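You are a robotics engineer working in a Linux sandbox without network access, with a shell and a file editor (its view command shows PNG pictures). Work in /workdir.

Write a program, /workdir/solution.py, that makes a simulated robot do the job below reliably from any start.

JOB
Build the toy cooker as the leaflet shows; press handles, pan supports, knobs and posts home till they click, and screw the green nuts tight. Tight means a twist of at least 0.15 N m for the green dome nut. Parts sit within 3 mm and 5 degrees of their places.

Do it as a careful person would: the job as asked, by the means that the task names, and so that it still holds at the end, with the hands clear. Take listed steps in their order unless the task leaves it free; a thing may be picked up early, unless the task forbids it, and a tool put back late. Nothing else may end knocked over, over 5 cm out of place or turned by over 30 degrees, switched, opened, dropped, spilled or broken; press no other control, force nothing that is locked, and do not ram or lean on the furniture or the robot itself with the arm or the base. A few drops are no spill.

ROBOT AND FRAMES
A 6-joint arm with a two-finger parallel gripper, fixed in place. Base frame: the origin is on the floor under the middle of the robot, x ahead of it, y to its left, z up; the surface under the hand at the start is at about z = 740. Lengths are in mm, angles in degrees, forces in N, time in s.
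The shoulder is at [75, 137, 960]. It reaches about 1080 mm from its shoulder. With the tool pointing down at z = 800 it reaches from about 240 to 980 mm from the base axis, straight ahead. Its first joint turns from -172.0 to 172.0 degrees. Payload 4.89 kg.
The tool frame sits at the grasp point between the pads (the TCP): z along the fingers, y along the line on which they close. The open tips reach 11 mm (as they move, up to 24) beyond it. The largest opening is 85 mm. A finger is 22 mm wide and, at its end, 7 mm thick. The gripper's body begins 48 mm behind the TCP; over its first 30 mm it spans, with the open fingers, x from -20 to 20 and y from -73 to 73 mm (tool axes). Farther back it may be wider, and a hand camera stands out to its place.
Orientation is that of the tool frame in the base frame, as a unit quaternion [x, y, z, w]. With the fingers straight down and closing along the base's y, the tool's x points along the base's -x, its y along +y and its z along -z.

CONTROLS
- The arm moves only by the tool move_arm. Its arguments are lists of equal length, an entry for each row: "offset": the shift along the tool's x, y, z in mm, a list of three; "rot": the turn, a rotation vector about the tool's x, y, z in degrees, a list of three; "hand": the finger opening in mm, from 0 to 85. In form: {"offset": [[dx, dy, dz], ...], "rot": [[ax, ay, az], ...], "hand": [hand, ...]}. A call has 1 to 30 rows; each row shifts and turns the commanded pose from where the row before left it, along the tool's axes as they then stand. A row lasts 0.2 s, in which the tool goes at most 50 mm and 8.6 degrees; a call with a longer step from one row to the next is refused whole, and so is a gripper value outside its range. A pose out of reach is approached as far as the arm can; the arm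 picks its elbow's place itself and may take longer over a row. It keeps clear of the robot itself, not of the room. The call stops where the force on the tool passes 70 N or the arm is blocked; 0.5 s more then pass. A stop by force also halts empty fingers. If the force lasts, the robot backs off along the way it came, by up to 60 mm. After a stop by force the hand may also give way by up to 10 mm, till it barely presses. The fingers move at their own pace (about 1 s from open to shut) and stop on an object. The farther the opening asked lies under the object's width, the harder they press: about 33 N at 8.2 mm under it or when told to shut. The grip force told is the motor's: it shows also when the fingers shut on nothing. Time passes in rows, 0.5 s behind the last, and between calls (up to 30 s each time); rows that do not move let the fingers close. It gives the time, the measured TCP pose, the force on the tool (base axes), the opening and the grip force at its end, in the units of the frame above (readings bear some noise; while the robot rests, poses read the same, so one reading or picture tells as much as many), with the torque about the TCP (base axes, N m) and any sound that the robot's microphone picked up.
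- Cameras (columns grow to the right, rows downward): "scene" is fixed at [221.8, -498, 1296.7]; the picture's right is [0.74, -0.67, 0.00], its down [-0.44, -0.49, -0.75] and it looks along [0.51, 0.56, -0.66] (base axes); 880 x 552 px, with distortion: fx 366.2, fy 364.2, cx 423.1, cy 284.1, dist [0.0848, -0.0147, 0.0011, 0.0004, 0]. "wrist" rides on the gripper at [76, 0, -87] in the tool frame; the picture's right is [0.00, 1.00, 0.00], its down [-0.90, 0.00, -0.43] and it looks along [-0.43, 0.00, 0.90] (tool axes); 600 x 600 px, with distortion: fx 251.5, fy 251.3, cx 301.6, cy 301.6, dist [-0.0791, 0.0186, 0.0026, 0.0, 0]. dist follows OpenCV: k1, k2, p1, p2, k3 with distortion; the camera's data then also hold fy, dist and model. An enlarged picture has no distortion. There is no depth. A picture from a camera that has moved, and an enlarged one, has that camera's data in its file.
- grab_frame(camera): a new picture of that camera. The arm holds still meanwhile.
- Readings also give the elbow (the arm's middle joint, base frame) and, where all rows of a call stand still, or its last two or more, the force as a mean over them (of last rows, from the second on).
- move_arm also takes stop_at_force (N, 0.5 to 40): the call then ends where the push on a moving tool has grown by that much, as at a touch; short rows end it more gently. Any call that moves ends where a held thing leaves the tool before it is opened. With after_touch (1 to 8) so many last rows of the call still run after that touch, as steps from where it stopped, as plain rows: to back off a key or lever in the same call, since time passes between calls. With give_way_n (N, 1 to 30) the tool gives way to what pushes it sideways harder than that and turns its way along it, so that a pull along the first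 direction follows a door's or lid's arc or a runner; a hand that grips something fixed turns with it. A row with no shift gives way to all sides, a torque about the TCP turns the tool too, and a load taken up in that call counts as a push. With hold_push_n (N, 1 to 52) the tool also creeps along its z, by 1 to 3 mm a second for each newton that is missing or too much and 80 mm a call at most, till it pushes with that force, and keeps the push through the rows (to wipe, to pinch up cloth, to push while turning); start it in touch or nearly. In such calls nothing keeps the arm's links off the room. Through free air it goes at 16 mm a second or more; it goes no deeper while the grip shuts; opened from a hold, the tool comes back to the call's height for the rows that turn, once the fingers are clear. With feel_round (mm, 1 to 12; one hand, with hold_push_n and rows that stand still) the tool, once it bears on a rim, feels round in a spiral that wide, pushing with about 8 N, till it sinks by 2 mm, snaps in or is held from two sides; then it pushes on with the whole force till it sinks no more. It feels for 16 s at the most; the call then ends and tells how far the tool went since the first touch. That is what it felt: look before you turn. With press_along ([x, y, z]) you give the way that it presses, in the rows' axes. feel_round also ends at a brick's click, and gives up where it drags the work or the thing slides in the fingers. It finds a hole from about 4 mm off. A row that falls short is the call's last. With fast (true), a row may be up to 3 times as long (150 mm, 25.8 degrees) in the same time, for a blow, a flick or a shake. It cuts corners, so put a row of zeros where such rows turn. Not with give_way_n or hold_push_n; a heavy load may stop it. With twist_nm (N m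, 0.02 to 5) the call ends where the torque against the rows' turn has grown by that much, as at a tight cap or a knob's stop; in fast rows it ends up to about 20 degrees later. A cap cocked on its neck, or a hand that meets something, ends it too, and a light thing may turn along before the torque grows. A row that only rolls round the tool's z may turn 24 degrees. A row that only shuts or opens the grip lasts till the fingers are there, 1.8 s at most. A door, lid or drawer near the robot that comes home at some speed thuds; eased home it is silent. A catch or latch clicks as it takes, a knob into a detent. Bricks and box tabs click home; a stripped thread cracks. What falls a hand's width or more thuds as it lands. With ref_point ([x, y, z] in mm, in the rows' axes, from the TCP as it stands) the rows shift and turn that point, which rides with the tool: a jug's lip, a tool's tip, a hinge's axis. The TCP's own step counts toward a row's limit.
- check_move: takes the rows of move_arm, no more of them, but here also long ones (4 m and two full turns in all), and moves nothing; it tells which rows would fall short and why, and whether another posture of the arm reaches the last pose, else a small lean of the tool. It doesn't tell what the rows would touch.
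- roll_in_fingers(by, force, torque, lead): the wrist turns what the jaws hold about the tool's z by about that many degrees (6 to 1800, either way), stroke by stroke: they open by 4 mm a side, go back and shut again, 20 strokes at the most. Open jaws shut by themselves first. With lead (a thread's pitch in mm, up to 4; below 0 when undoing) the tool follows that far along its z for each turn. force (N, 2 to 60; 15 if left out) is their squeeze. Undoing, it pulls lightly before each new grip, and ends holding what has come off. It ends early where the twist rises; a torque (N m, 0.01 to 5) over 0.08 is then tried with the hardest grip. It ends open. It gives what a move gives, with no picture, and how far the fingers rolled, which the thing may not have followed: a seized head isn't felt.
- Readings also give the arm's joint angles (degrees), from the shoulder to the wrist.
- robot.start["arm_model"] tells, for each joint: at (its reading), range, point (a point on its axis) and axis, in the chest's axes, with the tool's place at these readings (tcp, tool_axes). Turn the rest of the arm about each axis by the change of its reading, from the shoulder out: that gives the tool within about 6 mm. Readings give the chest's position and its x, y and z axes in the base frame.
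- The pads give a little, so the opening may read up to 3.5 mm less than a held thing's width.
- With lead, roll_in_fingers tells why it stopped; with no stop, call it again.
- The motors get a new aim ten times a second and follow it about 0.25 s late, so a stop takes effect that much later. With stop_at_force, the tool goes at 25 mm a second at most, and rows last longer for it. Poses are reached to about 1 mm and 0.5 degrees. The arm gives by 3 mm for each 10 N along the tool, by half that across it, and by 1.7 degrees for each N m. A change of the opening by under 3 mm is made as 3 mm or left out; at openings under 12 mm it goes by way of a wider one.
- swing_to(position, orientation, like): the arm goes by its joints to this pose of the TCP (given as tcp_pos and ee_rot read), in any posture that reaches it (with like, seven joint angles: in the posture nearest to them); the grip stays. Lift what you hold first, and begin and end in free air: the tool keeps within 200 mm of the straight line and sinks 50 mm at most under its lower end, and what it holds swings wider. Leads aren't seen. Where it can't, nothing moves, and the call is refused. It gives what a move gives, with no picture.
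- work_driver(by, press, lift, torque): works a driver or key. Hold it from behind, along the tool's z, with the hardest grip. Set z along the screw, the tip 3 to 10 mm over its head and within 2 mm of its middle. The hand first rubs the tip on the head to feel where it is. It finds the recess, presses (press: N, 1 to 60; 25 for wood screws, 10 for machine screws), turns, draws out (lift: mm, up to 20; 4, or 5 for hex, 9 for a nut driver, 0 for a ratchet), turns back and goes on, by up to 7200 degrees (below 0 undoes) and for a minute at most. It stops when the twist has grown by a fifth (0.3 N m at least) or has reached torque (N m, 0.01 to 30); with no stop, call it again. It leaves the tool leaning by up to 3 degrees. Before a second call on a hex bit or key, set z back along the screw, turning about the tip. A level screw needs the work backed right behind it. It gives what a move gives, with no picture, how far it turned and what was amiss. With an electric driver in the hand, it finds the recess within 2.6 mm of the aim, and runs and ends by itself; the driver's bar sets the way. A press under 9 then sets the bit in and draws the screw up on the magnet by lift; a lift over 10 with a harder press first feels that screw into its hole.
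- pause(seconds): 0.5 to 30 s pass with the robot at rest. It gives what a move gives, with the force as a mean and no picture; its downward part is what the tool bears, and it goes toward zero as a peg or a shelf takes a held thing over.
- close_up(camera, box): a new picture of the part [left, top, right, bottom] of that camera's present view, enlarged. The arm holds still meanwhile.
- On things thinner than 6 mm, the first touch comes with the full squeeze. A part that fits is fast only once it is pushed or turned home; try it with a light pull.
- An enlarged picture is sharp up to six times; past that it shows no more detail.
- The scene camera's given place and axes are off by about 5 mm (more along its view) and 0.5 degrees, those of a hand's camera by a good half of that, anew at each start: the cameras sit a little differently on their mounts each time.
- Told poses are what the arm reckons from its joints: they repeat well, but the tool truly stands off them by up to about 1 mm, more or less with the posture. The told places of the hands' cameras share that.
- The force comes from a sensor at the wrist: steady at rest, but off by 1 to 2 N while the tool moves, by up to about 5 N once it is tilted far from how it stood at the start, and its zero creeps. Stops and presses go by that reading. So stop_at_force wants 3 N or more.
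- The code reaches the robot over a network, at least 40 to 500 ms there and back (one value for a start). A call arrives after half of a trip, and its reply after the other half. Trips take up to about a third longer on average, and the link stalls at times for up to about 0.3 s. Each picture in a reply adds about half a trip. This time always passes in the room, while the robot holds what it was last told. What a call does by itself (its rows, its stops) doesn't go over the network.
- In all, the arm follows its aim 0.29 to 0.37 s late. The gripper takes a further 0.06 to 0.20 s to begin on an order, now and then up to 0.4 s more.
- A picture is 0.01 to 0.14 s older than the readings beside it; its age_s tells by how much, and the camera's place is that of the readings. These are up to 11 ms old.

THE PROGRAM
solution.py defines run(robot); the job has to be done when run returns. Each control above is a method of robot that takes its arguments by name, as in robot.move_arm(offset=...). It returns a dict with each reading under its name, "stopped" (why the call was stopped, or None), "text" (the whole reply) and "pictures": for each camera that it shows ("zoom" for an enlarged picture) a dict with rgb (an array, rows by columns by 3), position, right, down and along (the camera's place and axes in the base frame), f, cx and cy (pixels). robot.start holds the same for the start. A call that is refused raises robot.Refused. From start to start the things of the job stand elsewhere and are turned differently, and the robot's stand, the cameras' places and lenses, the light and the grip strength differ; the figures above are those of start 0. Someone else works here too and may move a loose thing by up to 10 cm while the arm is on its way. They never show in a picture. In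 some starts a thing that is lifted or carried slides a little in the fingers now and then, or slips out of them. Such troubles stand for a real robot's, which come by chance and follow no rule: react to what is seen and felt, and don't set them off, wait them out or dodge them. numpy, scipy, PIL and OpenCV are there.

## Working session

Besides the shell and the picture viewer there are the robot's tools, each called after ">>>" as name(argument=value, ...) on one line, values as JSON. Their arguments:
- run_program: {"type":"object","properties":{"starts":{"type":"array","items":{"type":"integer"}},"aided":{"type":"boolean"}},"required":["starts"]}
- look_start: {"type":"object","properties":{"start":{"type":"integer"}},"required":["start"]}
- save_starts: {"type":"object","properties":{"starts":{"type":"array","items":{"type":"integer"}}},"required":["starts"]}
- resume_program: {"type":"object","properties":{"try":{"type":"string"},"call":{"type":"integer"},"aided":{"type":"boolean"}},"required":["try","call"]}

Start 0 reads:
time: 0.0
tcp_pos: [554.7, 79.7, 1061.6]
ee_rot: [0.0, 1.0, -0.001, 0.001]
wrist_force: [0.0, 0.0, 0.0]
wrist_torque: [0.0, 0.0, 0.0]
grip_width: 85.2
gripper_force: 0.0
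joint angles: [-6.4, -0.1, 0.0, 102.1, 102.1, 90.1, -6.4]
elbow: [60.1, 7.1, 1385.1]
chest position: [-0.1, 0.1, 959.8]
chest axes: [[1.0, 0.0004, 0.0], [-0.0004, 1.0, 0.0], [0.0, 0.0, 1.0]]
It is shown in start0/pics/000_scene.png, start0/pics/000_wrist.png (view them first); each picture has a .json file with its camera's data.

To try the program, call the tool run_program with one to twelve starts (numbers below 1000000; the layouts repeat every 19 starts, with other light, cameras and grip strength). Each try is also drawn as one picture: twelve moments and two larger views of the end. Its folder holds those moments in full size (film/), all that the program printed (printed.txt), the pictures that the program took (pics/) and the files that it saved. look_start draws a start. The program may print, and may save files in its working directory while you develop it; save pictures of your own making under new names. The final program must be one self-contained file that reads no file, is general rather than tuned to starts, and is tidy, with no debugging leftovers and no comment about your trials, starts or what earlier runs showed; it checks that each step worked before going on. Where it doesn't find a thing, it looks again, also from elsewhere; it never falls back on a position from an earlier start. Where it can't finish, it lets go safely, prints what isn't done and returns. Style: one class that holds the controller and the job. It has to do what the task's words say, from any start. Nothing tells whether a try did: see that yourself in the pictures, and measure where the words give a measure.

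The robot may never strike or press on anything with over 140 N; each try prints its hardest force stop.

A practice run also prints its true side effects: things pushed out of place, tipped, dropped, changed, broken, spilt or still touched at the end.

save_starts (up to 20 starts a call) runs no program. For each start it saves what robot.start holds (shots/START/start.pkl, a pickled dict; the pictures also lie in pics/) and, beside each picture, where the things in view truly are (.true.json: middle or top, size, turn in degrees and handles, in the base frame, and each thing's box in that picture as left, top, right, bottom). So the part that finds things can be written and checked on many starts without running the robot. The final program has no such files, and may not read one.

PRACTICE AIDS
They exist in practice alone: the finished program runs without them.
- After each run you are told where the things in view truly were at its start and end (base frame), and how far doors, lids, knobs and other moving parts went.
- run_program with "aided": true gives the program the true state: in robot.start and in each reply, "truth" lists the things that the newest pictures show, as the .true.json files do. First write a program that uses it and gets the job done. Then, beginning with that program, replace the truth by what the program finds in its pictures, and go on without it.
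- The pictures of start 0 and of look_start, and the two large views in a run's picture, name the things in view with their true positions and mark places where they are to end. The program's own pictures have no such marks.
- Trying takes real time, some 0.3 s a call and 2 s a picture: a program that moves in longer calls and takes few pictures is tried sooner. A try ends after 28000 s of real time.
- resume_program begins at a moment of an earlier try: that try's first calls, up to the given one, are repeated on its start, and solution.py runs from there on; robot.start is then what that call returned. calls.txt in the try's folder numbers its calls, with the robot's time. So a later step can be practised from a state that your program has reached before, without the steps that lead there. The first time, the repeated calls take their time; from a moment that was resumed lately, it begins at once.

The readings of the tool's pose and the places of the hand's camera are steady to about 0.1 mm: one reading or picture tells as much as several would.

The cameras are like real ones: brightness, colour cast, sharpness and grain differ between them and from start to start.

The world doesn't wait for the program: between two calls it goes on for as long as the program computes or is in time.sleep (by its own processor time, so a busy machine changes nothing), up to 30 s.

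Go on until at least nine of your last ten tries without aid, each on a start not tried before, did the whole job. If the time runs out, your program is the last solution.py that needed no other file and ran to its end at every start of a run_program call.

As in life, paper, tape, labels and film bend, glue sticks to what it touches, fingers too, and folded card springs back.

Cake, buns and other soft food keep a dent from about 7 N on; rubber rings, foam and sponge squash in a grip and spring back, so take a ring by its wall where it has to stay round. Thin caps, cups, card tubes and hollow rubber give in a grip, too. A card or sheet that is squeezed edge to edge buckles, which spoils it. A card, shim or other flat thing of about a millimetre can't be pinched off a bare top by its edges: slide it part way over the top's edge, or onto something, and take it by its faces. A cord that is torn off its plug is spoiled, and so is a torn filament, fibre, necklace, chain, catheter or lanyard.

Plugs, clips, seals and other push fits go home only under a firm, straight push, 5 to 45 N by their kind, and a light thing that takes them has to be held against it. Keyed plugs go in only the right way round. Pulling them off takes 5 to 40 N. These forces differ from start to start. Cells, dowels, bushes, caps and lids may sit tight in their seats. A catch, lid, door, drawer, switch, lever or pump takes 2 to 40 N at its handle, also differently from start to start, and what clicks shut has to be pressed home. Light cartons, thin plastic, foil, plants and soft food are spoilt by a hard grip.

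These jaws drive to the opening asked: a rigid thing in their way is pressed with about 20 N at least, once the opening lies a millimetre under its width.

```bash
cd /workdir; ls -laR . | head -50; cat start0/pics/*.json; nproc; free -g; python3 -c "import numpy, scipy, cv2, PIL; print(numpy.__version__, scipy.__version__, cv2.__version__, PIL.__version__)"; python3 --version
```

```text
.:
total 16
drwxr-xr-x  4 agent agent 4096 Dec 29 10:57 .
drwxr-xr-x 22 root  root  4096 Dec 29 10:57 ..
drwxr-xr-x  2 agent agent 4096 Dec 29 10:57 pics
drwxr-xr-x  3 agent agent 4096 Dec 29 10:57 start0

./pics:
total 8
drwxr-xr-x 2 agent agent 4096 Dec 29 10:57 .
drwxr-xr-x 4 agent agent 4096 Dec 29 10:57 ..

./start0:
total 12
drwxr-xr-x 3 agent agent 4096 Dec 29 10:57 .
drwxr-xr-x 4 agent agent 4096 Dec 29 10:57 ..
drwxr-xr-x 2 agent agent 4096 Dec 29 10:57 pics

./start0/pics:
total 1192
drwxr-xr-x 2 agent agent   4096 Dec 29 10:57 .
drwxr-xr-x 3 agent agent   4096 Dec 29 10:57 ..
-rw-r--r-- 1 agent agent    274 Jan  1  1970 000_scene.json
-rw-r--r-- 1 agent agent 720245 Jan  1  1970 000_scene.png
-rw-r--r-- 1 agent agent    267 Jan  1  1970 000_wrist.json
-rw-r--r-- 1 agent agent 482447 Jan  1  1970 000_wrist.png
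{"position": [221.8, -498.0, 1296.7], "right": [0.7402, -0.6723, 0.0], "down": [-0.4423, -0.487, -0.7531], "along": [0.5064, 0.5575, -0.6579], "f": 366.2, "cx": 423.1, "cy": 284.1, "fy": 364.2, "dist": [0.0848, -0.0147, 0.0011, 0.0004, 0], "model": "radial", "age_s": 0.113}{"position": [478.7, 79.9, 1148.4], "right": [-0.0003, 1.0, -0.0003], "down": [0.902, 0.0005, 0.4319], "along": [0.4319, -0.0002, -0.902], "f": 251.5, "cx": 301.6, "cy": 301.6, "fy": 251.3, "dist": [-0.0791, 0.0186, 0.0026, 0.0, 0], "model": "radial", "age_s": 0.036}2
               total        used        free      shared  buff/cache   available
Mem:               3           0           3           0           0           3
Swap:              0           0           0
2.3.5 1.16.1 4.12.0 12.3.0
Python 3.13.15
```

View /workdir/start0/pics/000_scene.png

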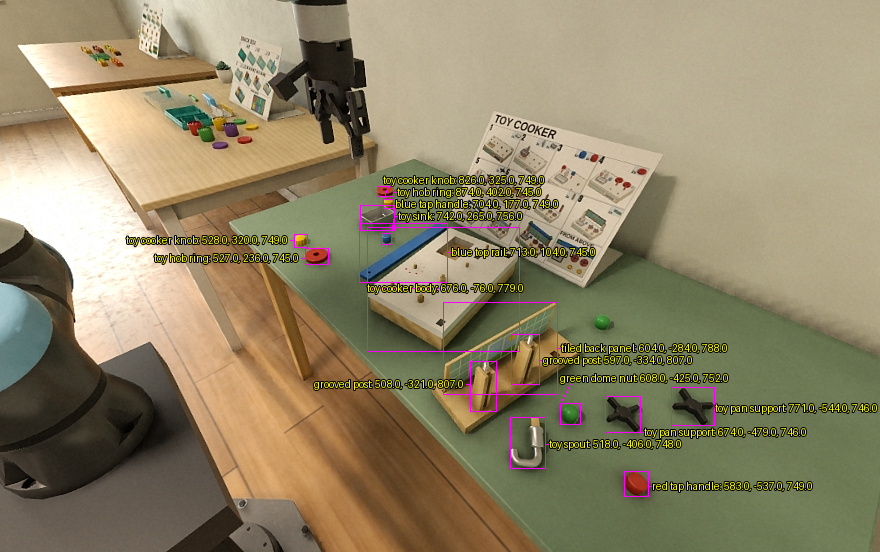

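View /workdir/start0/pics/000_wrist.png

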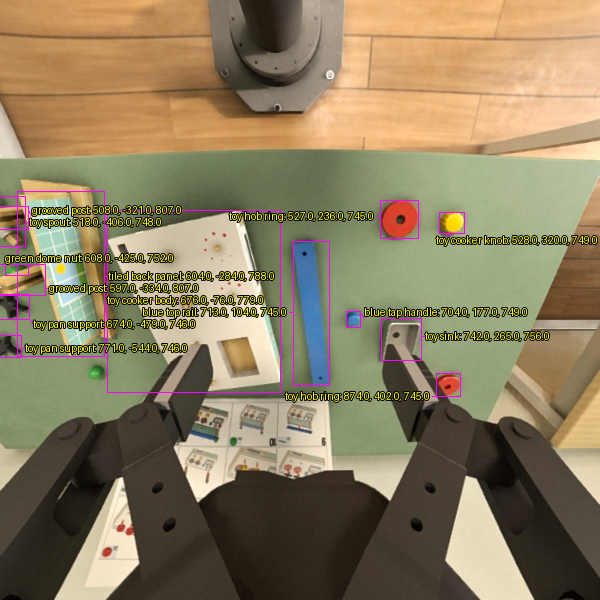

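>>> save_starts(starts=[0,1,2,3,4,5,6,7,8,9,10,11,12,13,14,15,16,17,18])

```text
shots/0: start.pkl, pics/000_scene.true.json, pics/000_wrist.true.json
shots/1: start.pkl, pics/000_scene.true.json, pics/000_wrist.true.json
shots/2: start.pkl, pics/000_scene.true.json, pics/000_wrist.true.json
shots/3: start.pkl, pics/000_scene.true.json, pics/000_wrist.true.json
shots/4: start.pkl, pics/000_scene.true.json, pics/000_wrist.true.json
shots/5: start.pkl, pics/000_scene.true.json, pics/000_wrist.true.json
shots/6: start.pkl, pics/000_scene.true.json, pics/000_wrist.true.json
shots/7: start.pkl, pics/000_scene.true.json, pics/000_wrist.true.json
shots/8: start.pkl, pics/000_scene.true.json, pics/000_wrist.true.json
shots/9: start.pkl, pics/000_scene.true.json, pics/000_wrist.true.json
shots/10: start.pkl, pics/000_scene.true.json, pics/000_wrist.true.json
shots/11: start.pkl, pics/000_scene.true.json, pics/000_wrist.true.json
shots/12: start.pkl, pics/000_scene.true.json, pics/000_wrist.true.json
shots/13: start.pkl, pics/000_scene.true.json, pics/000_wrist.true.json
shots/14: start.pkl, pics/000_scene.true.json, pics/000_wrist.true.json
shots/15: start.pkl, pics/000_scene.true.json, pics/000_wrist.true.json
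shots/16: start.pkl, pics/000_scene.true.json, pics/000_wrist.true.json
shots/17: start.pkl, pics/000_scene.true.json, pics/000_wrist.true.json
shots/18: start.pkl, pics/000_scene.true.json, pics/000_wrist.true.json
```

```bash
cd /workdir; ls -la shots/0 shots/0/pics; python3 -c "
import pickle,json
d=pickle.load(open('shots/0/start.pkl','rb'))
for k,v in d.items():
    if k=='pictures':
        for c,p in v.items():
            print(c,{kk:(vv if kk!='rgb' else vv.shape) for kk,vv in p.items()})
    else: print(k,v)
for c in ['scene','wrist']:
    t=json.load(open(f'shots/0/pics/000_{c}.true.json'))
    print(c)
    if isinstance(t,list):
        for x in t: print(x)
    else: print(json.dumps(t))
"
```

```text
shots/0:
total 2496
drwxr-xr-x  3 agent agent    4096 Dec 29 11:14 .
drwxr-xr-x 21 agent agent    4096 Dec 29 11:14 ..
drwxr-xr-x  2 agent agent    4096 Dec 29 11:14 pics
-rw-r--r--  1 agent agent 2540195 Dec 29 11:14 start.pkl

shots/0/pics:
total 1212
drwxr-xr-x 2 agent agent   4096 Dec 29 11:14 .
drwxr-xr-x 3 agent agent   4096 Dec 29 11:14 ..
-rw-r--r-- 1 agent agent    274 Jan  1  1970 000_scene.json
-rw-r--r-- 1 agent agent 730207 Jan  1  1970 000_scene.png
-rw-r--r-- 1 agent agent   2798 Jan  1  1970 000_scene.true.json
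-rw-r--r-- 1 agent agent    267 Jan  1  1970 000_wrist.json
-rw-r--r-- 1 agent agent 481727 Jan  1  1970 000_wrist.png
-rw-r--r-- 1 agent agent   2726 Jan  1  1970 000_wrist.true.json
stopped None
text time: 0.0
tcp_pos: [554.7, 79.7, 1061.6]
ee_rot: [0.0, 1.0, -0.001, 0.001]
wrist_force: [0.0, 0.0, 0.0]
wrist_torque: [0.0, 0.0, 0.0]
grip_width: 85.2
gripper_force: 0.0
joint angles: [-6.4, -0.1, 0.0, 102.1, 102.1, 90.1, -6.4]
elbow: [60.1, 7.1, 1385.1]
chest position: [-0.1, 0.1, 959.8]
chest axes: [[1.0, 0.0004, 0.0], [-0.0004, 1.0, 0.0], [0.0, 0.0, 1.0]]
time 0.0
tcp_pos [554.7, 79.7, 1061.6]
ee_rot [0.0, 1.0, -0.001, 0.001]
wrist_force [0.0, 0.0, 0.0]
wrist_torque [0.0, 0.0, 0.0]
grip_width 85.2
gripper_force 0.0
joint angles [-6.4, -0.1, 0.0, 102.1, 102.1, 90.1, -6.4]
elbow [60.1, 7.1, 1385.1]
chest position [-0.1, 0.1, 959.8]
chest axes [[1.0, 0.0004, 0.0], [-0.0004, 1.0, 0.0], [0.0, 0.0, 1.0]]
scene {'position': array([ 221.8, -498. , 1296.7]), 'right': array([ 0.7402, -0.6723,  0.    ]), 'down': array([-0.4423, -0.487 , -0.7531]), 'along': array([ 0.5064,  0.5575, -0.6579]), 'f': 366.2, 'cx': 423.1, 'cy': 284.1, 'fy': 364.2, 'dist': array([ 0.0848, -0.0147,  0.0011,  0.0004,  0.    ]), 'model': 'radial', 'age_s': 0.113, 'rgb': (552, 880, 3)}
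wrist {'position': array([ 478.7,   79.9, 1148.4]), 'right': array([-3.e-04,  1.e+00, -3.e-04]), 'down': array([9.020e-01, 5.000e-04, 4.319e-01]), 'along': array([ 4.319e-01, -2.000e-04, -9.020e-01]), 'f': 251.5, 'cx': 301.6, 'cy': 301.6, 'fy': 251.3, 'dist': array([-0.0791,  0.0186,  0.0026,  0.    ,  0.    ]), 'model': 'radial', 'age_s': 0.036, 'rgb': (600, 600, 3)}
arm_model {'at': [-6.35, -0.09, 0.0, 102.12, 102.09, 90.06, -6.36], 'range': [[-170.0, 170.0], [-95.0, 112.0], [0.0, 0.0], [2.0, 164.0], [-66.0, 273.0], [-170.0, 170.0], [-175.0, 175.0]], 'point': [[60.0, 0.0, 0.0], [75.3, 137.2, 0.0], [75.3, 137.2, 0.0], [60.1, 7.0, 425.0], [441.1, -35.4, 343.3], [455.2, 90.8, 343.3], [554.7, 79.6, 243.4]], 'axis': [[0.0, 0.0, 1.0], [0.1107, 0.9939, 0.0], [0.0, 0.0, 0.0], [0.1107, 0.9939, 0.0], [-0.1107, -0.9939, 0.0], [-0.9939, 0.1107, -0.0011], [0.001, -0.0012, -1.0]], 'slides': [False, False, False, False, False, False, False], 'tcp': [554.8, 79.5, 101.4], 'tool_axes': [[-1.0, -0.0002, -0.001], [-0.0001, 1.0, -0.0012], [0.001, -0.0012, -1.0]]}
scene
{"time_s": 0.0, "things": [{"name": "toy cooker body", "centre": [676.0, -76.0, 779.0], "size": [300.0, 190.0, 78.0], "yaw": -170.0, "tilt": 0, "foot_top_z": [740.0, 818.0], "box": [367, 227, 519, 351]}, {"name": "toy sink", "centre": [742.0, 265.0, 756.0], "size": [85.0, 58.0, 32.0], "yaw": -180.0, "tilt": 0, "foot_top_z": [740.0, 772.0], "box": [360, 205, 394, 230]}, {"name": "toy spout", "centre": [518.0, -406.0, 748.0], "size": [22.0, 53.0, 75.0], "yaw": -18.0, "tilt": 93, "foot_top_z": [733.0, 764.0], "box": [510, 417, 545, 468]}, {"name": "toy hob ring", "centre": [527.0, 236.0, 745.0], "size": [56.0, 56.0, 10.0], "yaw": -129.0, "tilt": 0, "foot_top_z": [740.0, 750.0], "box": [305, 248, 328, 264]}, {"name": "toy hob ring",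 "centre": [874.0, 402.0, 745.0], "size": [56.0, 56.0, 10.0], "yaw": 128.0, "tilt": 0, "foot_top_z": [740.0, 750.0], "box": [377, 186, 393, 196]}, {"name": "tiled back panel", "centre": [604.0, -284.0, 788.0], "size": [250.0, 5.0, 88.0], "yaw": -8.0, "tilt": 0, "foot_top_z": [744.0, 832.0], "box": [443, 302, 557, 394]}, {"name": "blue top rail", "centre": [713.0, 104.0, 745.0], "size": [300.0, 34.0, 10.0], "yaw": 8.0, "tilt": 0, "foot_top_z": [740.0, 750.0], "box": [359, 223, 447, 282]}, {"name": "red tap handle", "centre": [583.0, -537.0, 749.0], "size": [24.0, 24.0, 18.0], "yaw": 152.0, "tilt": 0, "foot_top_z": [740.0, 758.0], "box": [624, 471, 648, 496]}, {"name": "blue tap handle", "centre": [704.0, 177.0, 749.0], "size": [24.0, 24.0, 18.0], "yaw": 171.0, "tilt": 0, "foot_top_z": [740.0, 758.0], "box": [381, 233, 391, 244]}, {"name": "toy pan support", "centre": [674.0, -479.0, 746.0], "size": [58.0, 58.0, 13.0], "yaw": -21.0, "tilt": 0, "foot_top_z": [740.0, 753.0], "box": [605, 396, 640, 432]}, {"name": "toy cooker knob", "centre": [826.0, 325.0, 749.0], "size": [30.0, 30.0, 18.0], "yaw": 18.0, "tilt": 0, "foot_top_z": [740.0, 758.0], "box": [383, 199, 393, 208]}, {"name": "grooved post", "centre": [597.0, -334.0, 807.0], "size": [22.0, 20.0, 124.0], "yaw": -98.0, "tilt": 0, "foot_top_z": [745.0, 869.0], "box": [511, 334, 539, 384]}, {"name": "green dome nut", "centre": [608.0, -425.0, 752.0], "size": [26.0, 26.0, 25.0], "yaw": -90.0, "tilt": 0, "foot_top_z": [740.0, 765.0], "box": [560, 403, 580, 424]}, {"name": "toy pan support", "centre": [771.0, -544.0, 746.0], "size": [58.0, 58.0, 13.0], "yaw": -129.0, "tilt": 0, "foot_top_z": [740.0, 753.0], "box": [671, 387, 714, 425]}, {"name": "toy cooker knob", "centre": [528.0, 320.0, 749.0], "size": [30.0, 30.0, 18.0],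 "yaw": -115.0, "tilt": 0, "foot_top_z": [740.0, 758.0], "box": [294, 234, 307, 247]}, {"name": "grooved post", "centre": [508.0, -321.0, 807.0], "size": [22.0, 20.0, 124.0], "yaw": -98.0, "tilt": 0, "foot_top_z": [745.0, 869.0], "box": [470, 361, 496, 411]}]}
wrist
{"time_s": 0.0, "things": [{"name": "toy cooker body", "centre": [676.0, -76.0, 779.0], "size": [300.0, 190.0, 78.0], "yaw": -170.0, "tilt": 0, "foot_top_z": [740.0, 818.0], "box": [107, 210, 280, 392]}, {"name": "toy sink", "centre": [742.0, 265.0, 756.0], "size": [85.0, 58.0, 32.0], "yaw": -180.0, "tilt": 0, "foot_top_z": [740.0, 772.0], "box": [381, 318, 421, 360]}, {"name": "toy spout", "centre": [518.0, -406.0, 748.0], "size": [22.0, 53.0, 75.0], "yaw": -18.0, "tilt": 93, "foot_top_z": [733.0, 764.0], "box": [-6, 196, 25, 246]}, {"name": "toy hob ring", "centre": [527.0, 236.0, 745.0], "size": [56.0, 56.0, 10.0], "yaw": -129.0, "tilt": 0, "foot_top_z": [740.0, 750.0], "box": [380, 200, 418, 238]}, {"name": "toy hob ring", "centre": [874.0, 402.0, 745.0], "size": [56.0, 56.0, 10.0], "yaw": 128.0, "tilt": 0, "foot_top_z": [740.0, 750.0], "box": [436, 373, 460, 396]}, {"name": "tiled back panel", "centre": [604.0, -284.0, 788.0], "size": [250.0, 5.0, 88.0], "yaw": -8.0, "tilt": 0, "foot_top_z": [744.0, 832.0], "box": [17, 191, 104, 356]}, {"name": "blue top rail", "centre": [713.0, 104.0, 745.0], "size": [300.0, 34.0, 10.0], "yaw": 8.0, "tilt": 0, "foot_top_z": [740.0, 750.0], "box": [293, 241, 329, 385]}, {"name": "red tap handle", "centre": [583.0, -537.0, 749.0], "size": [24.0, 24.0, 18.0], "yaw": 152.0, "tilt": 0, "foot_top_z": [740.0, 758.0]}, {"name": "blue tap handle", "centre": [704.0, 177.0, 749.0], "size": [24.0, 24.0, 18.0], "yaw": 171.0, "tilt": 0, "foot_top_z": [740.0, 758.0], "box": [346, 311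, 360, 327]}, {"name": "toy pan support", "centre": [674.0, -479.0, 746.0], "size": [58.0, 58.0, 13.0], "yaw": -21.0, "tilt": 0, "foot_top_z": [740.0, 753.0], "box": [-6, 294, 29, 319]}, {"name": "toy cooker knob", "centre": [826.0, 325.0, 749.0], "size": [30.0, 30.0, 18.0], "yaw": 18.0, "tilt": 0, "foot_top_z": [740.0, 758.0]}, {"name": "grooved post", "centre": [597.0, -334.0, 807.0], "size": [22.0, 20.0, 124.0], "yaw": -98.0, "tilt": 0, "foot_top_z": [745.0, 869.0], "box": [-6, 264, 45, 295]}, {"name": "green dome nut", "centre": [608.0, -425.0, 752.0], "size": [26.0, 26.0, 25.0], "yaw": -90.0, "tilt": 0, "foot_top_z": [740.0, 765.0], "box": [5, 264, 28, 275]}, {"name": "toy pan support", "centre": [771.0, -544.0, 746.0], "size": [58.0, 58.0, 13.0], "yaw": -129.0, "tilt": 0, "foot_top_z": [740.0, 753.0], "box": [-6, 335, 21, 357]}, {"name": "toy cooker knob", "centre": [528.0, 320.0, 749.0], "size": [30.0, 30.0, 18.0], "yaw": -115.0, "tilt": 0, "foot_top_z": [740.0, 758.0], "box": [439, 212, 464, 233]}, {"name": "grooved post", "centre": [508.0, -321.0, 807.0], "size": [22.0, 20.0, 124.0], "yaw": -98.0, "tilt": 0, "foot_top_z": [745.0, 869.0], "box": [-5, 206, 28, 229]}]}
```

>>> look_start(start=1)

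```text
time: 0.0
tcp_pos: [517.5, 214.7, 1002.4]
ee_rot: [0.0, 1.0, 0.0, -0.001]
wrist_force: [0.0, 0.0, 0.0]
wrist_torque: [0.0, 0.0, 0.0]
grip_width: 85.2
gripper_force: 0.1
joint angles: [9.7, 2.9, 0.0, 108.0, 110.9, 90.0, 9.8]
elbow: [80.0, 10.9, 1383.9]
chest position: [-0.1, -0.1, 960.1]
chest axes: [[1.0, 0.0, 0.0], [0.0, 1.0, 0.0], [0.0, 0.0, 1.0]]
pictures: runs/002_start1/pics/000_scene.png, runs/002_start1/pics/000_wrist.png
```

View /workdir/runs/002_start1/pics/000_scene.png

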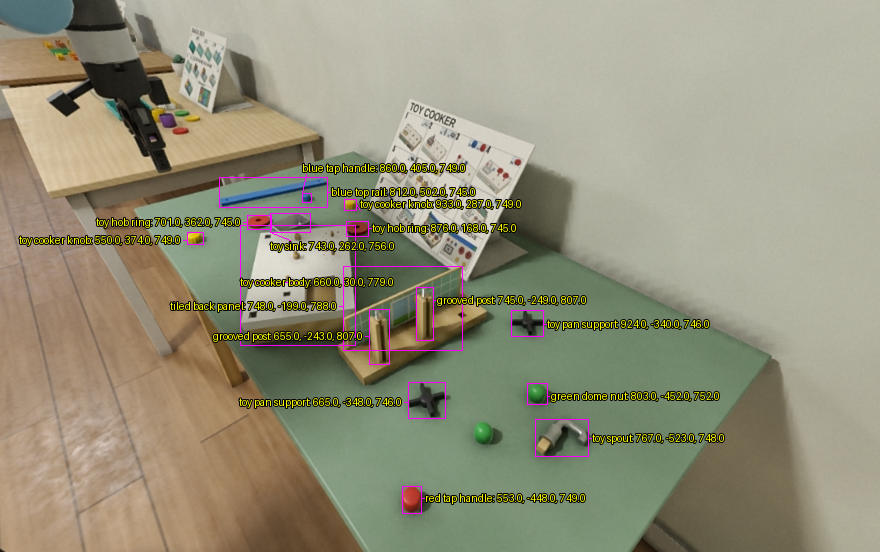

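```bash
cd /workdir; python3 -c "
import pickle,json,numpy as np
for s in range(19):
    d=pickle.load(open(f'shots/{s}/start.pkl','rb'))
    print('==',s,d['tcp_pos'],d['ee_rot'],d['chest position'],d['pictures']['scene']['position'],d['pictures']['scene']['rgb'].shape,d['pictures']['scene']['f'],d['pictures']['wrist']['rgb'].shape,d['pictures']['wrist']['f'])
    seen={}
    for c in ['scene','wrist']:
        t=json.load(open(f'shots/{s}/pics/000_{c}.true.json'))
        for x in t['things']:
            seen[(x['name'],tuple(x['centre']))]=x
    for k in sorted(seen):
        x=seen[k]
        print('   ',x['name'],x['centre'],x['size'],x['yaw'],x['tilt'],x['foot_top_z'],{kk:v for kk,v in x.items() if kk not in ('name','centre','size','yaw','tilt','foot_top_z','box')} or '')
" | head -130
```

```text
== 0 [554.7, 79.7, 1061.6] [0.0, 1.0, -0.001, 0.001] [-0.1, 0.1, 959.8] [ 221.8 -498.  1296.7] (552, 880, 3) 366.2 (600, 600, 3) 251.5
    blue tap handle [704.0, 177.0, 749.0] [24.0, 24.0, 18.0] 171.0 0 [740.0, 758.0] 
    blue top rail [713.0, 104.0, 745.0] [300.0, 34.0, 10.0] 8.0 0 [740.0, 750.0] 
    green dome nut [608.0, -425.0, 752.0] [26.0, 26.0, 25.0] -90.0 0 [740.0, 765.0] 
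    grooved post [508.0, -321.0, 807.0] [22.0, 20.0, 124.0] -98.0 0 [745.0, 869.0] 
    grooved post [597.0, -334.0, 807.0] [22.0, 20.0, 124.0] -98.0 0 [745.0, 869.0] 
    red tap handle [583.0, -537.0, 749.0] [24.0, 24.0, 18.0] 152.0 0 [740.0, 758.0] 
    tiled back panel [604.0, -284.0, 788.0] [250.0, 5.0, 88.0] -8.0 0 [744.0, 832.0] 
    toy cooker body [676.0, -76.0, 779.0] [300.0, 190.0, 78.0] -170.0 0 [740.0, 818.0] 
    toy cooker knob [528.0, 320.0, 749.0] [30.0, 30.0, 18.0] -115.0 0 [740.0, 758.0] 
    toy cooker knob [826.0, 325.0, 749.0] [30.0, 30.0, 18.0] 18.0 0 [740.0, 758.0] 
    toy hob ring [527.0, 236.0, 745.0] [56.0, 56.0, 10.0] -129.0 0 [740.0, 750.0] 
    toy hob ring [874.0, 402.0, 745.0] [56.0, 56.0, 10.0] 128.0 0 [740.0, 750.0] 
    toy pan support [674.0, -479.0, 746.0] [58.0, 58.0, 13.0] -21.0 0 [740.0, 753.0] 
    toy pan support [771.0, -544.0, 746.0] [58.0, 58.0, 13.0] -129.0 0 [740.0, 753.0] 
    toy sink [742.0, 265.0, 756.0] [85.0, 58.0, 32.0] -180.0 0 [740.0, 772.0] 
    toy spout [518.0, -406.0, 748.0] [22.0, 53.0, 75.0] -18.0 93 [733.0, 764.0] 
== 1 [517.5, 214.7, 1002.4] [0.0, 1.0, 0.0, -0.001] [-0.1, -0.1, 960.1] [ 401.8 -647.9 1296.8] (552, 880, 3) 411.1 (600, 600, 3) 251.5
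    blue tap handle [860.0, 405.0, 749.0] [24.0, 24.0, 18.0] 99.0 0 [740.0, 758.0] 
    blue top rail [812.0, 502.0, 745.0] [300.0, 34.0, 10.0] -10.0 0 [740.0, 750.0] 
    green dome nut [803.0, -452.0, 752.0] [26.0, 26.0, 25.0] -175.0 0 [740.0, 765.0] 
    grooved post [655.0, -243.0, 807.0] [22.0, 20.0, 124.0] -94.0 0 [745.0, 869.0] 
    grooved post [745.0, -249.0, 807.0] [22.0, 20.0, 124.0] -94.0 0 [745.0, 869.0] 
    red tap handle [553.0, -448.0, 749.0] [24.0, 24.0, 18.0] 136.0 0 [740.0, 758.0] 
    tiled back panel [748.0, -199.0, 788.0] [250.0, 5.0, 88.0] -4.0 0 [744.0, 832.0] 
    toy cooker body [660.0, 30.0, 779.0] [300.0, 190.0, 78.0] 61.0 0 [740.0, 818.0] 
    toy cooker knob [550.0, 374.0, 749.0] [30.0, 30.0, 18.0] 73.0 0 [740.0, 758.0] 
    toy cooker knob [933.0, 287.0, 749.0] [30.0, 30.0, 18.0] -51.0 0 [740.0, 758.0] 
    toy hob ring [701.0, 362.0, 745.0] [56.0, 56.0, 10.0] 87.0 0 [740.0, 750.0] 
    toy hob ring [876.0, 168.0, 745.0] [56.0, 56.0, 10.0] 151.0 0 [740.0, 750.0] 
    toy pan support [665.0, -348.0, 746.0] [58.0, 58.0, 13.0] 156.0 0 [740.0, 753.0] 
    toy pan support [924.0, -340.0, 746.0] [58.0, 58.0, 13.0] 49.0 0 [740.0, 753.0] 
    toy sink [743.0, 262.0, 756.0] [85.0, 58.0, 32.0] -175.0 0 [740.0, 772.0] 
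    toy spout [767.0, -523.0, 748.0] [22.0, 53.0, 75.0] 130.0 93 [733.0, 764.0] 
== 2 [507.7, -359.2, 1011.0] [0.0, 1.0, 0.0, 0.0] [-0.2, -0.1, 960.1] [ 401.4  498.3 1456.2] (552, 880, 3) 432.7 (600, 600, 3) 251.5
    blue tap handle [639.0, 315.0, 749.0] [24.0, 24.0, 18.0] 92.0 0 [740.0, 758.0] 
    blue top rail [552.0, 231.0, 745.0] [300.0, 34.0, 10.0] -8.0 0 [740.0, 750.0] 
    green dome nut [765.0, -457.0, 752.0] [26.0, 26.0, 25.0] -161.0 0 [740.0, 765.0] 
    grooved post [475.0, -260.0, 807.0] [22.0, 20.0, 124.0] -90.0 0 [745.0, 869.0] 
    grooved post [565.0, -260.0, 807.0] [22.0, 20.0, 124.0] -90.0 0 [745.0, 869.0] 
    red tap handle [656.0, -390.0, 749.0] [24.0, 24.0, 18.0] -125.0 0 [740.0, 758.0] 
    tiled back panel [565.0, -210.0, 788.0] [250.0, 5.0, 88.0] 0.0 0 [744.0, 832.0] 
    toy cooker body [592.0, 20.0, 779.0] [300.0, 190.0, 78.0] -90.0 0 [740.0, 818.0] 
    toy cooker knob [427.0, 62.0, 749.0] [30.0, 30.0, 18.0] 32.0 0 [740.0, 758.0] 
    toy cooker knob [505.0, 335.0, 749.0] [30.0, 30.0, 18.0] 168.0 0 [740.0, 758.0] 
    toy hob ring [423.0, -26.0, 745.0] [56.0, 56.0, 10.0] -149.0 0 [740.0, 750.0] 
    toy hob ring [660.0, 540.0, 745.0] [56.0, 56.0, 10.0] 134.0 0 [740.0, 750.0] 
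    toy pan support [397.0, -128.0, 746.0] [58.0, 58.0, 13.0] -111.0 0 [740.0, 753.0] 
    toy pan support [764.0, -289.0, 746.0] [58.0, 58.0, 13.0] 115.0 0 [740.0, 753.0] 
    toy sink [606.0, 429.0, 756.0] [85.0, 58.0, 32.0] 60.0 0 [740.0, 772.0] 
    toy spout [529.0, -426.0, 748.0] [22.0, 53.0, 75.0] 118.0 93 [733.0, 764.0] 
== 3 [472.4, -19.5, 1002.6] [0.0, 1.0, -0.001, 0.0] [-0.0, 0.2, 959.9] [ 401.2 -498.1 1296.2] (552, 880, 3) 355.3 (600, 600, 3) 251.5
    blue tap handle [675.0, 383.0, 749.0] [24.0, 24.0, 18.0] 147.0 0 [740.0, 758.0] 
    blue top rail [687.0, 160.0, 745.0] [300.0, 34.0, 10.0] 7.0 0 [740.0, 750.0] 
    green dome nut [748.0, -389.0, 752.0] [26.0, 26.0, 25.0] -58.0 0 [740.0, 765.0] 
    grooved post [645.0, -304.0, 807.0] [22.0, 20.0, 124.0] -86.0 0 [745.0, 869.0] 
    grooved post [734.0, -298.0, 807.0] [22.0, 20.0, 124.0] -86.0 0 [745.0, 869.0] 
    red tap handle [531.0, -318.0, 749.0] [24.0, 24.0, 18.0] 127.0 0 [740.0, 758.0] 
    tiled back panel [731.0, -248.0, 788.0] [250.0, 5.0, 88.0] 4.0 0 [744.0, 832.0] 
    toy cooker body [722.0, -45.0, 779.0] [300.0, 190.0, 78.0] -87.0 0 [740.0, 818.0] 
    toy cooker knob [657.0, 267.0, 749.0] [30.0, 30.0, 18.0] 101.0 0 [740.0, 758.0] 
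    toy cooker knob [876.0, 178.0, 749.0] [30.0, 30.0, 18.0] 151.0 0 [740.0, 758.0] 
    toy hob ring [767.0, 359.0, 745.0] [56.0, 56.0, 10.0] -82.0 0 [740.0, 750.0] 
    toy hob ring [923.0, 283.0, 745.0] [56.0, 56.0, 10.0] -160.0 0 [740.0, 750.0] 
    toy pan support [564.0, -437.0, 746.0] [58.0, 58.0, 13.0] 32.0 0 [740.0, 753.0] 
    toy pan support [765.0, -497.0, 746.0] [58.0, 58.0, 13.0] 162.0 0 [740.0, 753.0] 
    toy sink [882.0, 4.0, 756.0] [85.0, 58.0, 32.0] -112.0 0 [740.0, 772.0] 
    toy spout [551.0, -92.0, 748.0] [22.0, 53.0, 75.0] 62.0 93 [733.0, 764.0] 
== 4 [497.2, -239.3, 1045.6] [0.0, 1.0, 0.0, -0.001] [0.1, 0.1, 959.9] [ 223.9  646.3 1455.8] (552, 880, 3) 441.0 (600, 600, 3) 251.5
    blue tap handle [754.0, 488.0, 749.0] [24.0, 24.0, 18.0] -165.0 0 [740.0, 758.0] 
    blue top rail [737.0, 205.0, 745.0] [300.0, 34.0, 10.0] 1.0 0 [740.0, 750.0] 
    green dome nut [860.0, -105.0, 752.0] [26.0, 26.0, 25.0] -116.0 0 [740.0, 765.0] 
    grooved post [643.0, -273.0, 807.0] [22.0, 20.0, 124.0] -103.0 0 [745.0, 869.0] 
    grooved post [731.0, -293.0, 807.0] [22.0, 20.0, 124.0] -103.0 0 [745.0, 869.0] 
    red tap handle [524.0, -370.0, 749.0] [24.0, 24.0, 18.0] -148.0 0 [740.0, 758.0] 
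    tiled back panel [742.0, -244.0, 788.0] [250.0, 5.0, 88.0] -13.0 0 [744.0, 832.0] 
    toy cooker body [707.0, 15.0, 779.0] [300.0, 190.0, 78.0] -90.0 0 [740.0, 818.0] 
    toy cooker knob [558.0, 2.0, 749.0] [30.0, 30.0, 18.0] 165.0 0 [740.0, 758.0] 
    toy cooker knob [584.0, 371.0, 749.0] [30.0, 30.0, 18.0] -129.0 0 [740.0, 758.0] 
    toy hob ring [660.0, 342.0, 745.0] [56.0, 56.0, 10.0] -95.0 0 [740.0, 750.0] 
    toy hob ring [916.0, 298.0, 745.0] [56.0, 56.0, 10.0] -43.0 0 [740.0, 750.0] 
    toy pan support [539.0, -276.0, 746.0] [58.0, 58.0, 13.0] 174.0 0 [740.0, 753.0] 
    toy pan support [622.0, -424.0, 746.0] [58.0, 58.0, 13.0] 19.0 0 [740.0, 753.0] 
    toy sink [755.0, 356.0, 756.0] [85.0, 58.0, 32.0] 57.0 0 [740.0, 772.0] 
    toy spout [872.0, -26.0, 748.0] [22.0, 53.0, 75.0] -44.0 93 [733.0, 764.0] 
== 5 [556.2, -54.3, 1084.4] [-0.001, 1.0, 0.0, 0.0] [-0.1, 0.1, 960.0] [ 401.1 -645.9 1295.1] (552, 880, 3) 376.4 (600, 600, 3) 251.5
    blue tap handle [568.0, 331.0, 749.0] [24.0, 24.0, 18.0] -158.0 0 [740.0, 758.0] 
    blue top rail [634.0, 205.0, 745.0] [300.0, 34.0, 10.0] -1.0 0 [740.0, 750.0] 
    green dome nut [694.0, -442.0, 752.0] [26.0, 26.0, 25.0] 22.0 0 [740.0, 765.0] 
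    grooved post [566.0, -288.0, 807.0] [22.0, 20.0, 124.0] -86.0 0 [745.0, 869.0] 
    grooved post [656.0, -281.0, 807.0] [22.0, 20.0, 124.0] -86.0 0 [745.0, 869.0] 
    red tap handle [715.0, -377.0, 749.0] [24.0, 24.0, 18.0] 18.0 0 [740.0, 758.0] 
    tiled back panel [652.0, -231.0, 788.0] [250.0, 5.0, 88.0] 4.0 0 [744.0, 832.0] 
    toy cooker body [666.0, -25.0, 779.0] [300.0, 190.0, 78.0] 18.0 0 [740.0, 818.0] 
    toy cooker knob [530.0, 143.0, 749.0] [30.0, 30.0, 18.0] 91.0 0 [740.0, 758.0] 
    toy cooker knob [865.0, 452.0, 749.0] [30.0, 30.0, 18.0] 22.0 0 [740.0, 758.0] 
    toy hob ring [663.0, 331.0, 745.0] [56.0, 56.0, 10.0] 121.0 0 [740.0, 750.0] 
    toy hob ring [671.0, 458.0, 745.0] [56.0, 56.0, 10.0] -169.0 0 [740.0, 750.0] 
    toy pan support [579.0, -362.0, 746.0] [58.0, 58.0, 13.0] -2.0 0 [740.0, 753.0] 
    toy pan support [755.0, -519.0, 746.0] [58.0, 58.0, 13.0] 142.0 0 [740.0, 753.0] 
    toy sink [775.0, 316.0, 756.0] [85.0, 58.0, 32.0] -39.0 0 [740.0, 772.0] 
    toy spout [604.0, -466.0, 748.0] [22.0, 53.0, 75.0] -61.0 93 [733.0, 764.0] 
== 6 [526.3, 193.1, 1019.8] [0.0, 1.0, 0.0, 0.0] [-0.0, 0.1, 960.0] [ 401.8 -648.  1296.7] (552, 880, 3) 411.1 (600, 600, 3) 251.5
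    blue tap handle [584.0, 561.0, 749.0] [24.0, 24.0, 18.0] -148.0 0 [740.0, 758.0] 
    blue top rail [581.0, 271.0, 745.0] [300.0, 34.0, 10.0] 1.0 0 [740.0, 750.0] 
    green dome nut [531.0, -413.0, 752.0] [26.0, 26.0, 25.0] -123.0 0 [740.0, 765.0] 
    grooved post [545.0, -209.0, 807.0] [22.0, 20.0, 124.0] -90.0 0 [745.0, 869.0] 
    grooved post [635.0, -209.0, 807.0] [22.0, 20.0, 124.0] -90.0 0 [745.0, 869.0] 
    red tap handle [488.0, -306.0, 749.0] [24.0, 24.0, 18.0] 94.0 0 [740.0, 758.0] 
    tiled back panel [635.0, -159.0, 788.0] [250.0, 5.0, 88.0] 0.0 0 [744.0, 832.0] 
    toy cooker body [598.0, 53.0, 779.0] [300.0, 190.0, 78.0] -91.0 0 [740.0, 818.0] 
    toy cooker knob [441.0, 351.0, 749.0] [30.0, 30.0, 18.0] -95.0 0 [740.0, 758.0] 
    toy cooker knob [494.0, 498.0, 749.0] [30.0, 30.0, 18.0] 70.0 0 [740.0, 758.0] 
    toy hob ring [596.0, 361.0, 745.0] [56.0, 56.0, 10.0] 110.0 0 [740.0, 750.0] 
    toy hob ring [647.0, 481.0, 745.0] [56.0, 56.0, 10.0] -64.0 0 [740.0, 750.0] 
    toy pan support [584.0, -318.0, 746.0] [58.0, 58.0, 13.0] -154.0 0 [740.0, 753.0] 
    toy pan support [754.0, -412.0, 746.0] [58.0, 58.0, 13.0] 94.0 0 [740.0, 753.0] 
    toy sink [698.0, 341.0, 756.0] [85.0, 58.0, 32.0] 176.0 0 [740.0, 772.0] 
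    toy spout [775.0, 26.0, 748.0] [22.0, 53.0, 75.0] -51.0 93 [733.0, 764.0] 
== 7 [553.1, -90.4, 1105.4] [0.0, 1.0, 0.0, 0.0] [-0.1, -0.2, 960.0] [ 401.4 -648.6 1456.1] (552, 880, 3) 374.7 (600, 600, 3) 251.5
    blue tap handle [691.0, 148.0, 749.0] [24.0, 24.0, 18.0] -77.0 0 [740.0, 758.0] 
    blue top rail [550.0, 60.0, 745.0] [300.0, 34.0, 10.0] 1.0 0 [740.0, 750.0] 
    green dome nut [523.0, -498.0, 752.0] [26.0, 26.0, 25.0] -45.0 0 [740.0, 765.0] 
    grooved post [423.0, -414.0, 807.0] [22.0, 20.0, 124.0] -93.0 0 [745.0, 869.0] 
    grooved post [513.0, -418.0, 807.0] [22.0, 20.0, 124.0] -93.0 0 [745.0, 869.0] 
    red tap handle [409.0, -622.0, 749.0] [24.0, 24.0, 18.0] 24.0 0 [740.0, 758.0] 
    tiled back panel [515.0, -369.0, 788.0] [250.0, 5.0, 88.0] -3.0 0 [744.0, 832.0] 
    toy cooker body [607.0, -154.0, 779.0] [300.0, 190.0, 78.0] 106.0 0 [740.0, 818.0] 
    toy cooker knob [415.0, -32.0, 749.0] [30.0, 30.0, 18.0] 88.0 0 [740.0, 758.0] 
    toy cooker knob [601.0, 169.0, 749.0] [30.0, 30.0, 18.0] 102.0 0 [740.0, 758.0] Traceback (most recent call last):
  File "<string>", line 13, in <module>
    print('   ',x['name'],x['centre'],x['size'],x['yaw'],x['tilt'],x['foot_top_z'],{kk:v for kk,v in x.items() if kk not in ('name','centre','size','yaw','tilt','foot_top_z','box')} or '')
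    ~~~~~^^^^^^^^^^^^^^^^^^^^^^^^^^^^^^^^^^^^^^^^^^^^^^^^^^^^^^^^^^^^^^^^^^^^^^^^^^^^^^^^^^^^^^^^^^^^^^^^^^^^^^^^^^^^^^^^^^^^^^^^^^^^^^^^^^^^^^^^^^^^^^^^^^^^^^^^^^^^^^^^^^^^^^^^^^^^^^^^^^^
BrokenPipeError: [Errno 32] Broken pipe
```

```bash
cd /workdir; python3 -c "
import pickle,json,numpy as np
for s in range(19):
    d=pickle.load(open(f'shots/{s}/start.pkl','rb'))
    seen={}
    for c in ['scene','wrist']:
        t=json.load(open(f'shots/{s}/pics/000_{c}.true.json'))
        for x in t['things']:
            seen[(x['name'],tuple(x['centre']))]=x
    P=np.array([k[1] for k in seen])
    g=lambda n:[(x['centre'][:2],x['yaw']) for k,x in seen.items() if k[0]==n]
    print(s,len(seen),d['tcp_pos'],d['pictures']['scene']['position'].round(),'x',P[:,0].min(),P[:,0].max(),'y',P[:,1].min(),P[:,1].max(),'body',g('toy cooker body'),'panel',g('tiled back panel'),'rail',g('blue top rail'), set(tuple(x['size']) for x in seen.values()).__len__(), set(x['foot_top_z'][0] for x in seen.values()))
"
cat > solution.py <<'EOF'
import numpy as np
from scipy.spatial.transform import Rotation as Rot

def Rdown(yaw):
    return Rot.from_euler('z', yaw, degrees=True).as_matrix() @ np.diag([-1., 1., -1.])

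class C:
    def __init__(s, robot):
        s.r = robot
        s.last = robot.start
        s.p = np.array(s.last['tcp_pos'], float)
        s.R = Rot.from_quat(s.last['ee_rot']).as_matrix()
        s.hand = 85
    def go(s, p, R, hand=None):
        p = np.array(p, float)
        if hand is not None: s.hand = hand
        rv = Rot.from_matrix(s.R.T @ R).as_rotvec(degrees=True)
        n = int(max(1, np.ceil(np.linalg.norm(p - s.p) / 45), np.ceil(np.linalg.norm(rv) / 8)))
        Rc = s.R; offs = []; rots = []
        for i in range(n):
            offs.append((Rc.T @ (p - s.p) / n).tolist()); rots.append((rv / n).tolist())
            Rc = Rc @ Rot.from_rotvec(rv / n, degrees=True).as_matrix()
        for i in range(0, n, 30):
            s.last = s.r.move_arm(offset=offs[i:i+30], rot=rots[i:i+30], hand=[s.hand] * len(offs[i:i+30]))
        s.p, s.R = p, R
        print(p, s.last['text'], list(s.last.get('pictures', {})))

def run(robot):
    c = C(robot)
    robot.close_up(camera='scene', box=[460, 100, 670, 295])
    R = Rot.from_euler('y', -25, degrees=True).as_matrix() @ Rdown(0)
    c.go([760, -76, 1000], R)
    robot.grab_frame(camera='wrist')
    R = Rot.from_euler('y', -45, degrees=True).as_matrix() @ Rdown(0)
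    c.go([760, -76, 1000], R)
    robot.grab_frame(camera='wrist')
    R = Rot.from_euler('y', -80, degrees=True).as_matrix() @ Rdown(0)
    c.go([780, -76, 930], R)
    robot.grab_frame(camera='wrist')
    robot.close_up(camera='wrist', box=[100, 50, 500, 450])
    c.go([650, -76, 1000], Rdown(0))
    robot.grab_frame(camera='wrist')
EOF
```

```text
0 16 [554.7, 79.7, 1061.6] [ 222. -498. 1297.] x 508.0 874.0 y -544.0 402.0 body [([676.0, -76.0], -170.0)] panel [([604.0, -284.0], -8.0)] rail [([713.0, 104.0], 8.0)] 11 {744.0, 745.0, 740.0, 733.0}
1 16 [517.5, 214.7, 1002.4] [ 402. -648. 1297.] x 550.0 933.0 y -523.0 502.0 body [([660.0, 30.0], 61.0)] panel [([748.0, -199.0], -4.0)] rail [([812.0, 502.0], -10.0)] 11 {744.0, 745.0, 740.0, 733.0}
2 16 [507.7, -359.2, 1011.0] [ 401.  498. 1456.] x 397.0 765.0 y -457.0 540.0 body [([592.0, 20.0], -90.0)] panel [([565.0, -210.0], 0.0)] rail [([552.0, 231.0], -8.0)] 11 {744.0, 745.0, 740.0, 733.0}
3 16 [472.4, -19.5, 1002.6] [ 401. -498. 1296.] x 531.0 923.0 y -497.0 383.0 body [([722.0, -45.0], -87.0)] panel [([731.0, -248.0], 4.0)] rail [([687.0, 160.0], 7.0)] 11 {744.0, 745.0, 740.0, 733.0}
4 16 [497.2, -239.3, 1045.6] [ 224.  646. 1456.] x 524.0 916.0 y -424.0 488.0 body [([707.0, 15.0], -90.0)] panel [([742.0, -244.0], -13.0)] rail [([737.0, 205.0], 1.0)] 11 {744.0, 745.0, 740.0, 733.0}
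5 16 [556.2, -54.3, 1084.4] [ 401. -646. 1295.] x 530.0 865.0 y -519.0 458.0 body [([666.0, -25.0], 18.0)] panel [([652.0, -231.0], 4.0)] rail [([634.0, 205.0], -1.0)] 11 {744.0, 745.0, 740.0, 733.0}
6 16 [526.3, 193.1, 1019.8] [ 402. -648. 1297.] x 441.0 775.0 y -413.0 561.0 body [([598.0, 53.0], -91.0)] panel [([635.0, -159.0], 0.0)] rail [([581.0, 271.0], 1.0)] 11 {744.0, 745.0, 740.0, 733.0}
7 16 [553.1, -90.4, 1105.4] [ 401. -649. 1456.] x 409.0 856.0 y -622.0 300.0 body [([607.0, -154.0], 106.0)] panel [([515.0, -369.0], -3.0)] rail [([550.0, 60.0], 1.0)] 11 {744.0, 745.0, 740.0, 733.0}
8 16 [514.1, -374.1, 1029.4] [  52. -498. 1297.] x 591.0 1049.0 y -614.0 411.0 body [([774.0, -155.0], -8.0)] panel [([776.0, -314.0], 1.0)] rail [([725.0, 112.0], -8.0)] 11 {744.0, 745.0, 740.0, 733.0}
9 16 [543.4, -59.9, 1016.0] [ 222.  648. 1457.] x 590.0 950.0 y -378.0 454.0 body [([765.0, 50.0], -90.0)] panel [([775.0, -151.0], 6.0)] rail [([596.0, 154.0], 101.0)] 11 {744.0, 745.0, 740.0, 733.0}
10 16 [285.1, -408.8, 1111.0] [ 400. -648. 1296.] x 576.0 1030.0 y -576.0 306.0 body [([720.0, -106.0], -98.0)] panel [([776.0, -318.0], -2.0)] rail [([724.0, 113.0], 7.0)] 11 {744.0, 745.0, 740.0, 733.0}
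11 16 [472.8, -115.5, 1089.6] [ 223. -499. 1297.] x 553.0 968.0 y -517.0 511.0 body [([715.0, -18.0], -89.0)] panel [([664.0, -221.0], -7.0)] rail [([779.0, 216.0], 10.0)] 11 {744.0, 745.0, 740.0, 733.0}
12 16 [600.8, -234.1, 1032.4] [ 401.  498. 1456.] x 434.0 872.0 y -459.0 454.0 body [([686.0, -45.0], -85.0)] panel [([615.0, -260.0], 0.0)] rail [([600.0, 160.0], 1.0)] 11 {744.0, 745.0, 740.0, 733.0}
13 16 [523.6, -169.7, 1005.3] [ 221. -648. 1296.] x 434.0 886.0 y -663.0 308.0 body [([560.0, -157.0], 152.0)] panel [([605.0, -365.0], 0.0)] rail [([607.0, 71.0], 1.0)] 11 {744.0, 745.0, 740.0, 733.0}
14 16 [502.8, -42.4, 1040.4] [  50. -647. 1297.] x 479.0 946.0 y -393.0 541.0 body [([730.0, 60.0], -87.0)] panel [([687.0, -147.0], -5.0)] rail [([688.0, 270.0], 1.0)] 11 {744.0, 745.0, 740.0, 733.0}
15 16 [298.9, -325.8, 1008.1] [ 401. -648. 1296.] x 494.0 936.0 y -673.0 248.0 body [([609.0, -150.0], -107.0)] panel [([670.0, -402.0], -1.0)] rail [([619.0, 85.0], 2.0)] 11 {744.0, 745.0, 740.0, 733.0}
16 16 [510.0, 153.8, 1076.5] [ 402. -498. 1297.] x 571.0 1058.0 y -541.0 446.0 body [([753.0, 16.0], 12.0)] panel [([813.0, -184.0], -5.0)] rail [([712.0, 209.0], -173.0)] 11 {744.0, 745.0, 740.0, 733.0}
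17 16 [468.1, -186.8, 1064.4] [ 402. -648. 1297.] x 554.0 911.0 y -467.0 373.0 body [([715.0, -100.0], -90.0)] panel [([717.0, -329.0], -3.0)] rail [([686.0, 114.0], -8.0)] 11 {744.0, 745.0, 740.0, 733.0}
18 16 [420.9, -270.7, 1010.0] [ 221.  497. 1457.] x 568.0 991.0 y -656.0 281.0 body [([666.0, -103.0], -91.0)] panel [([714.0, -305.0], 0.0)] rail [([694.0, 110.0], -7.0)] 11 {744.0, 745.0, 740.0, 733.0}
```

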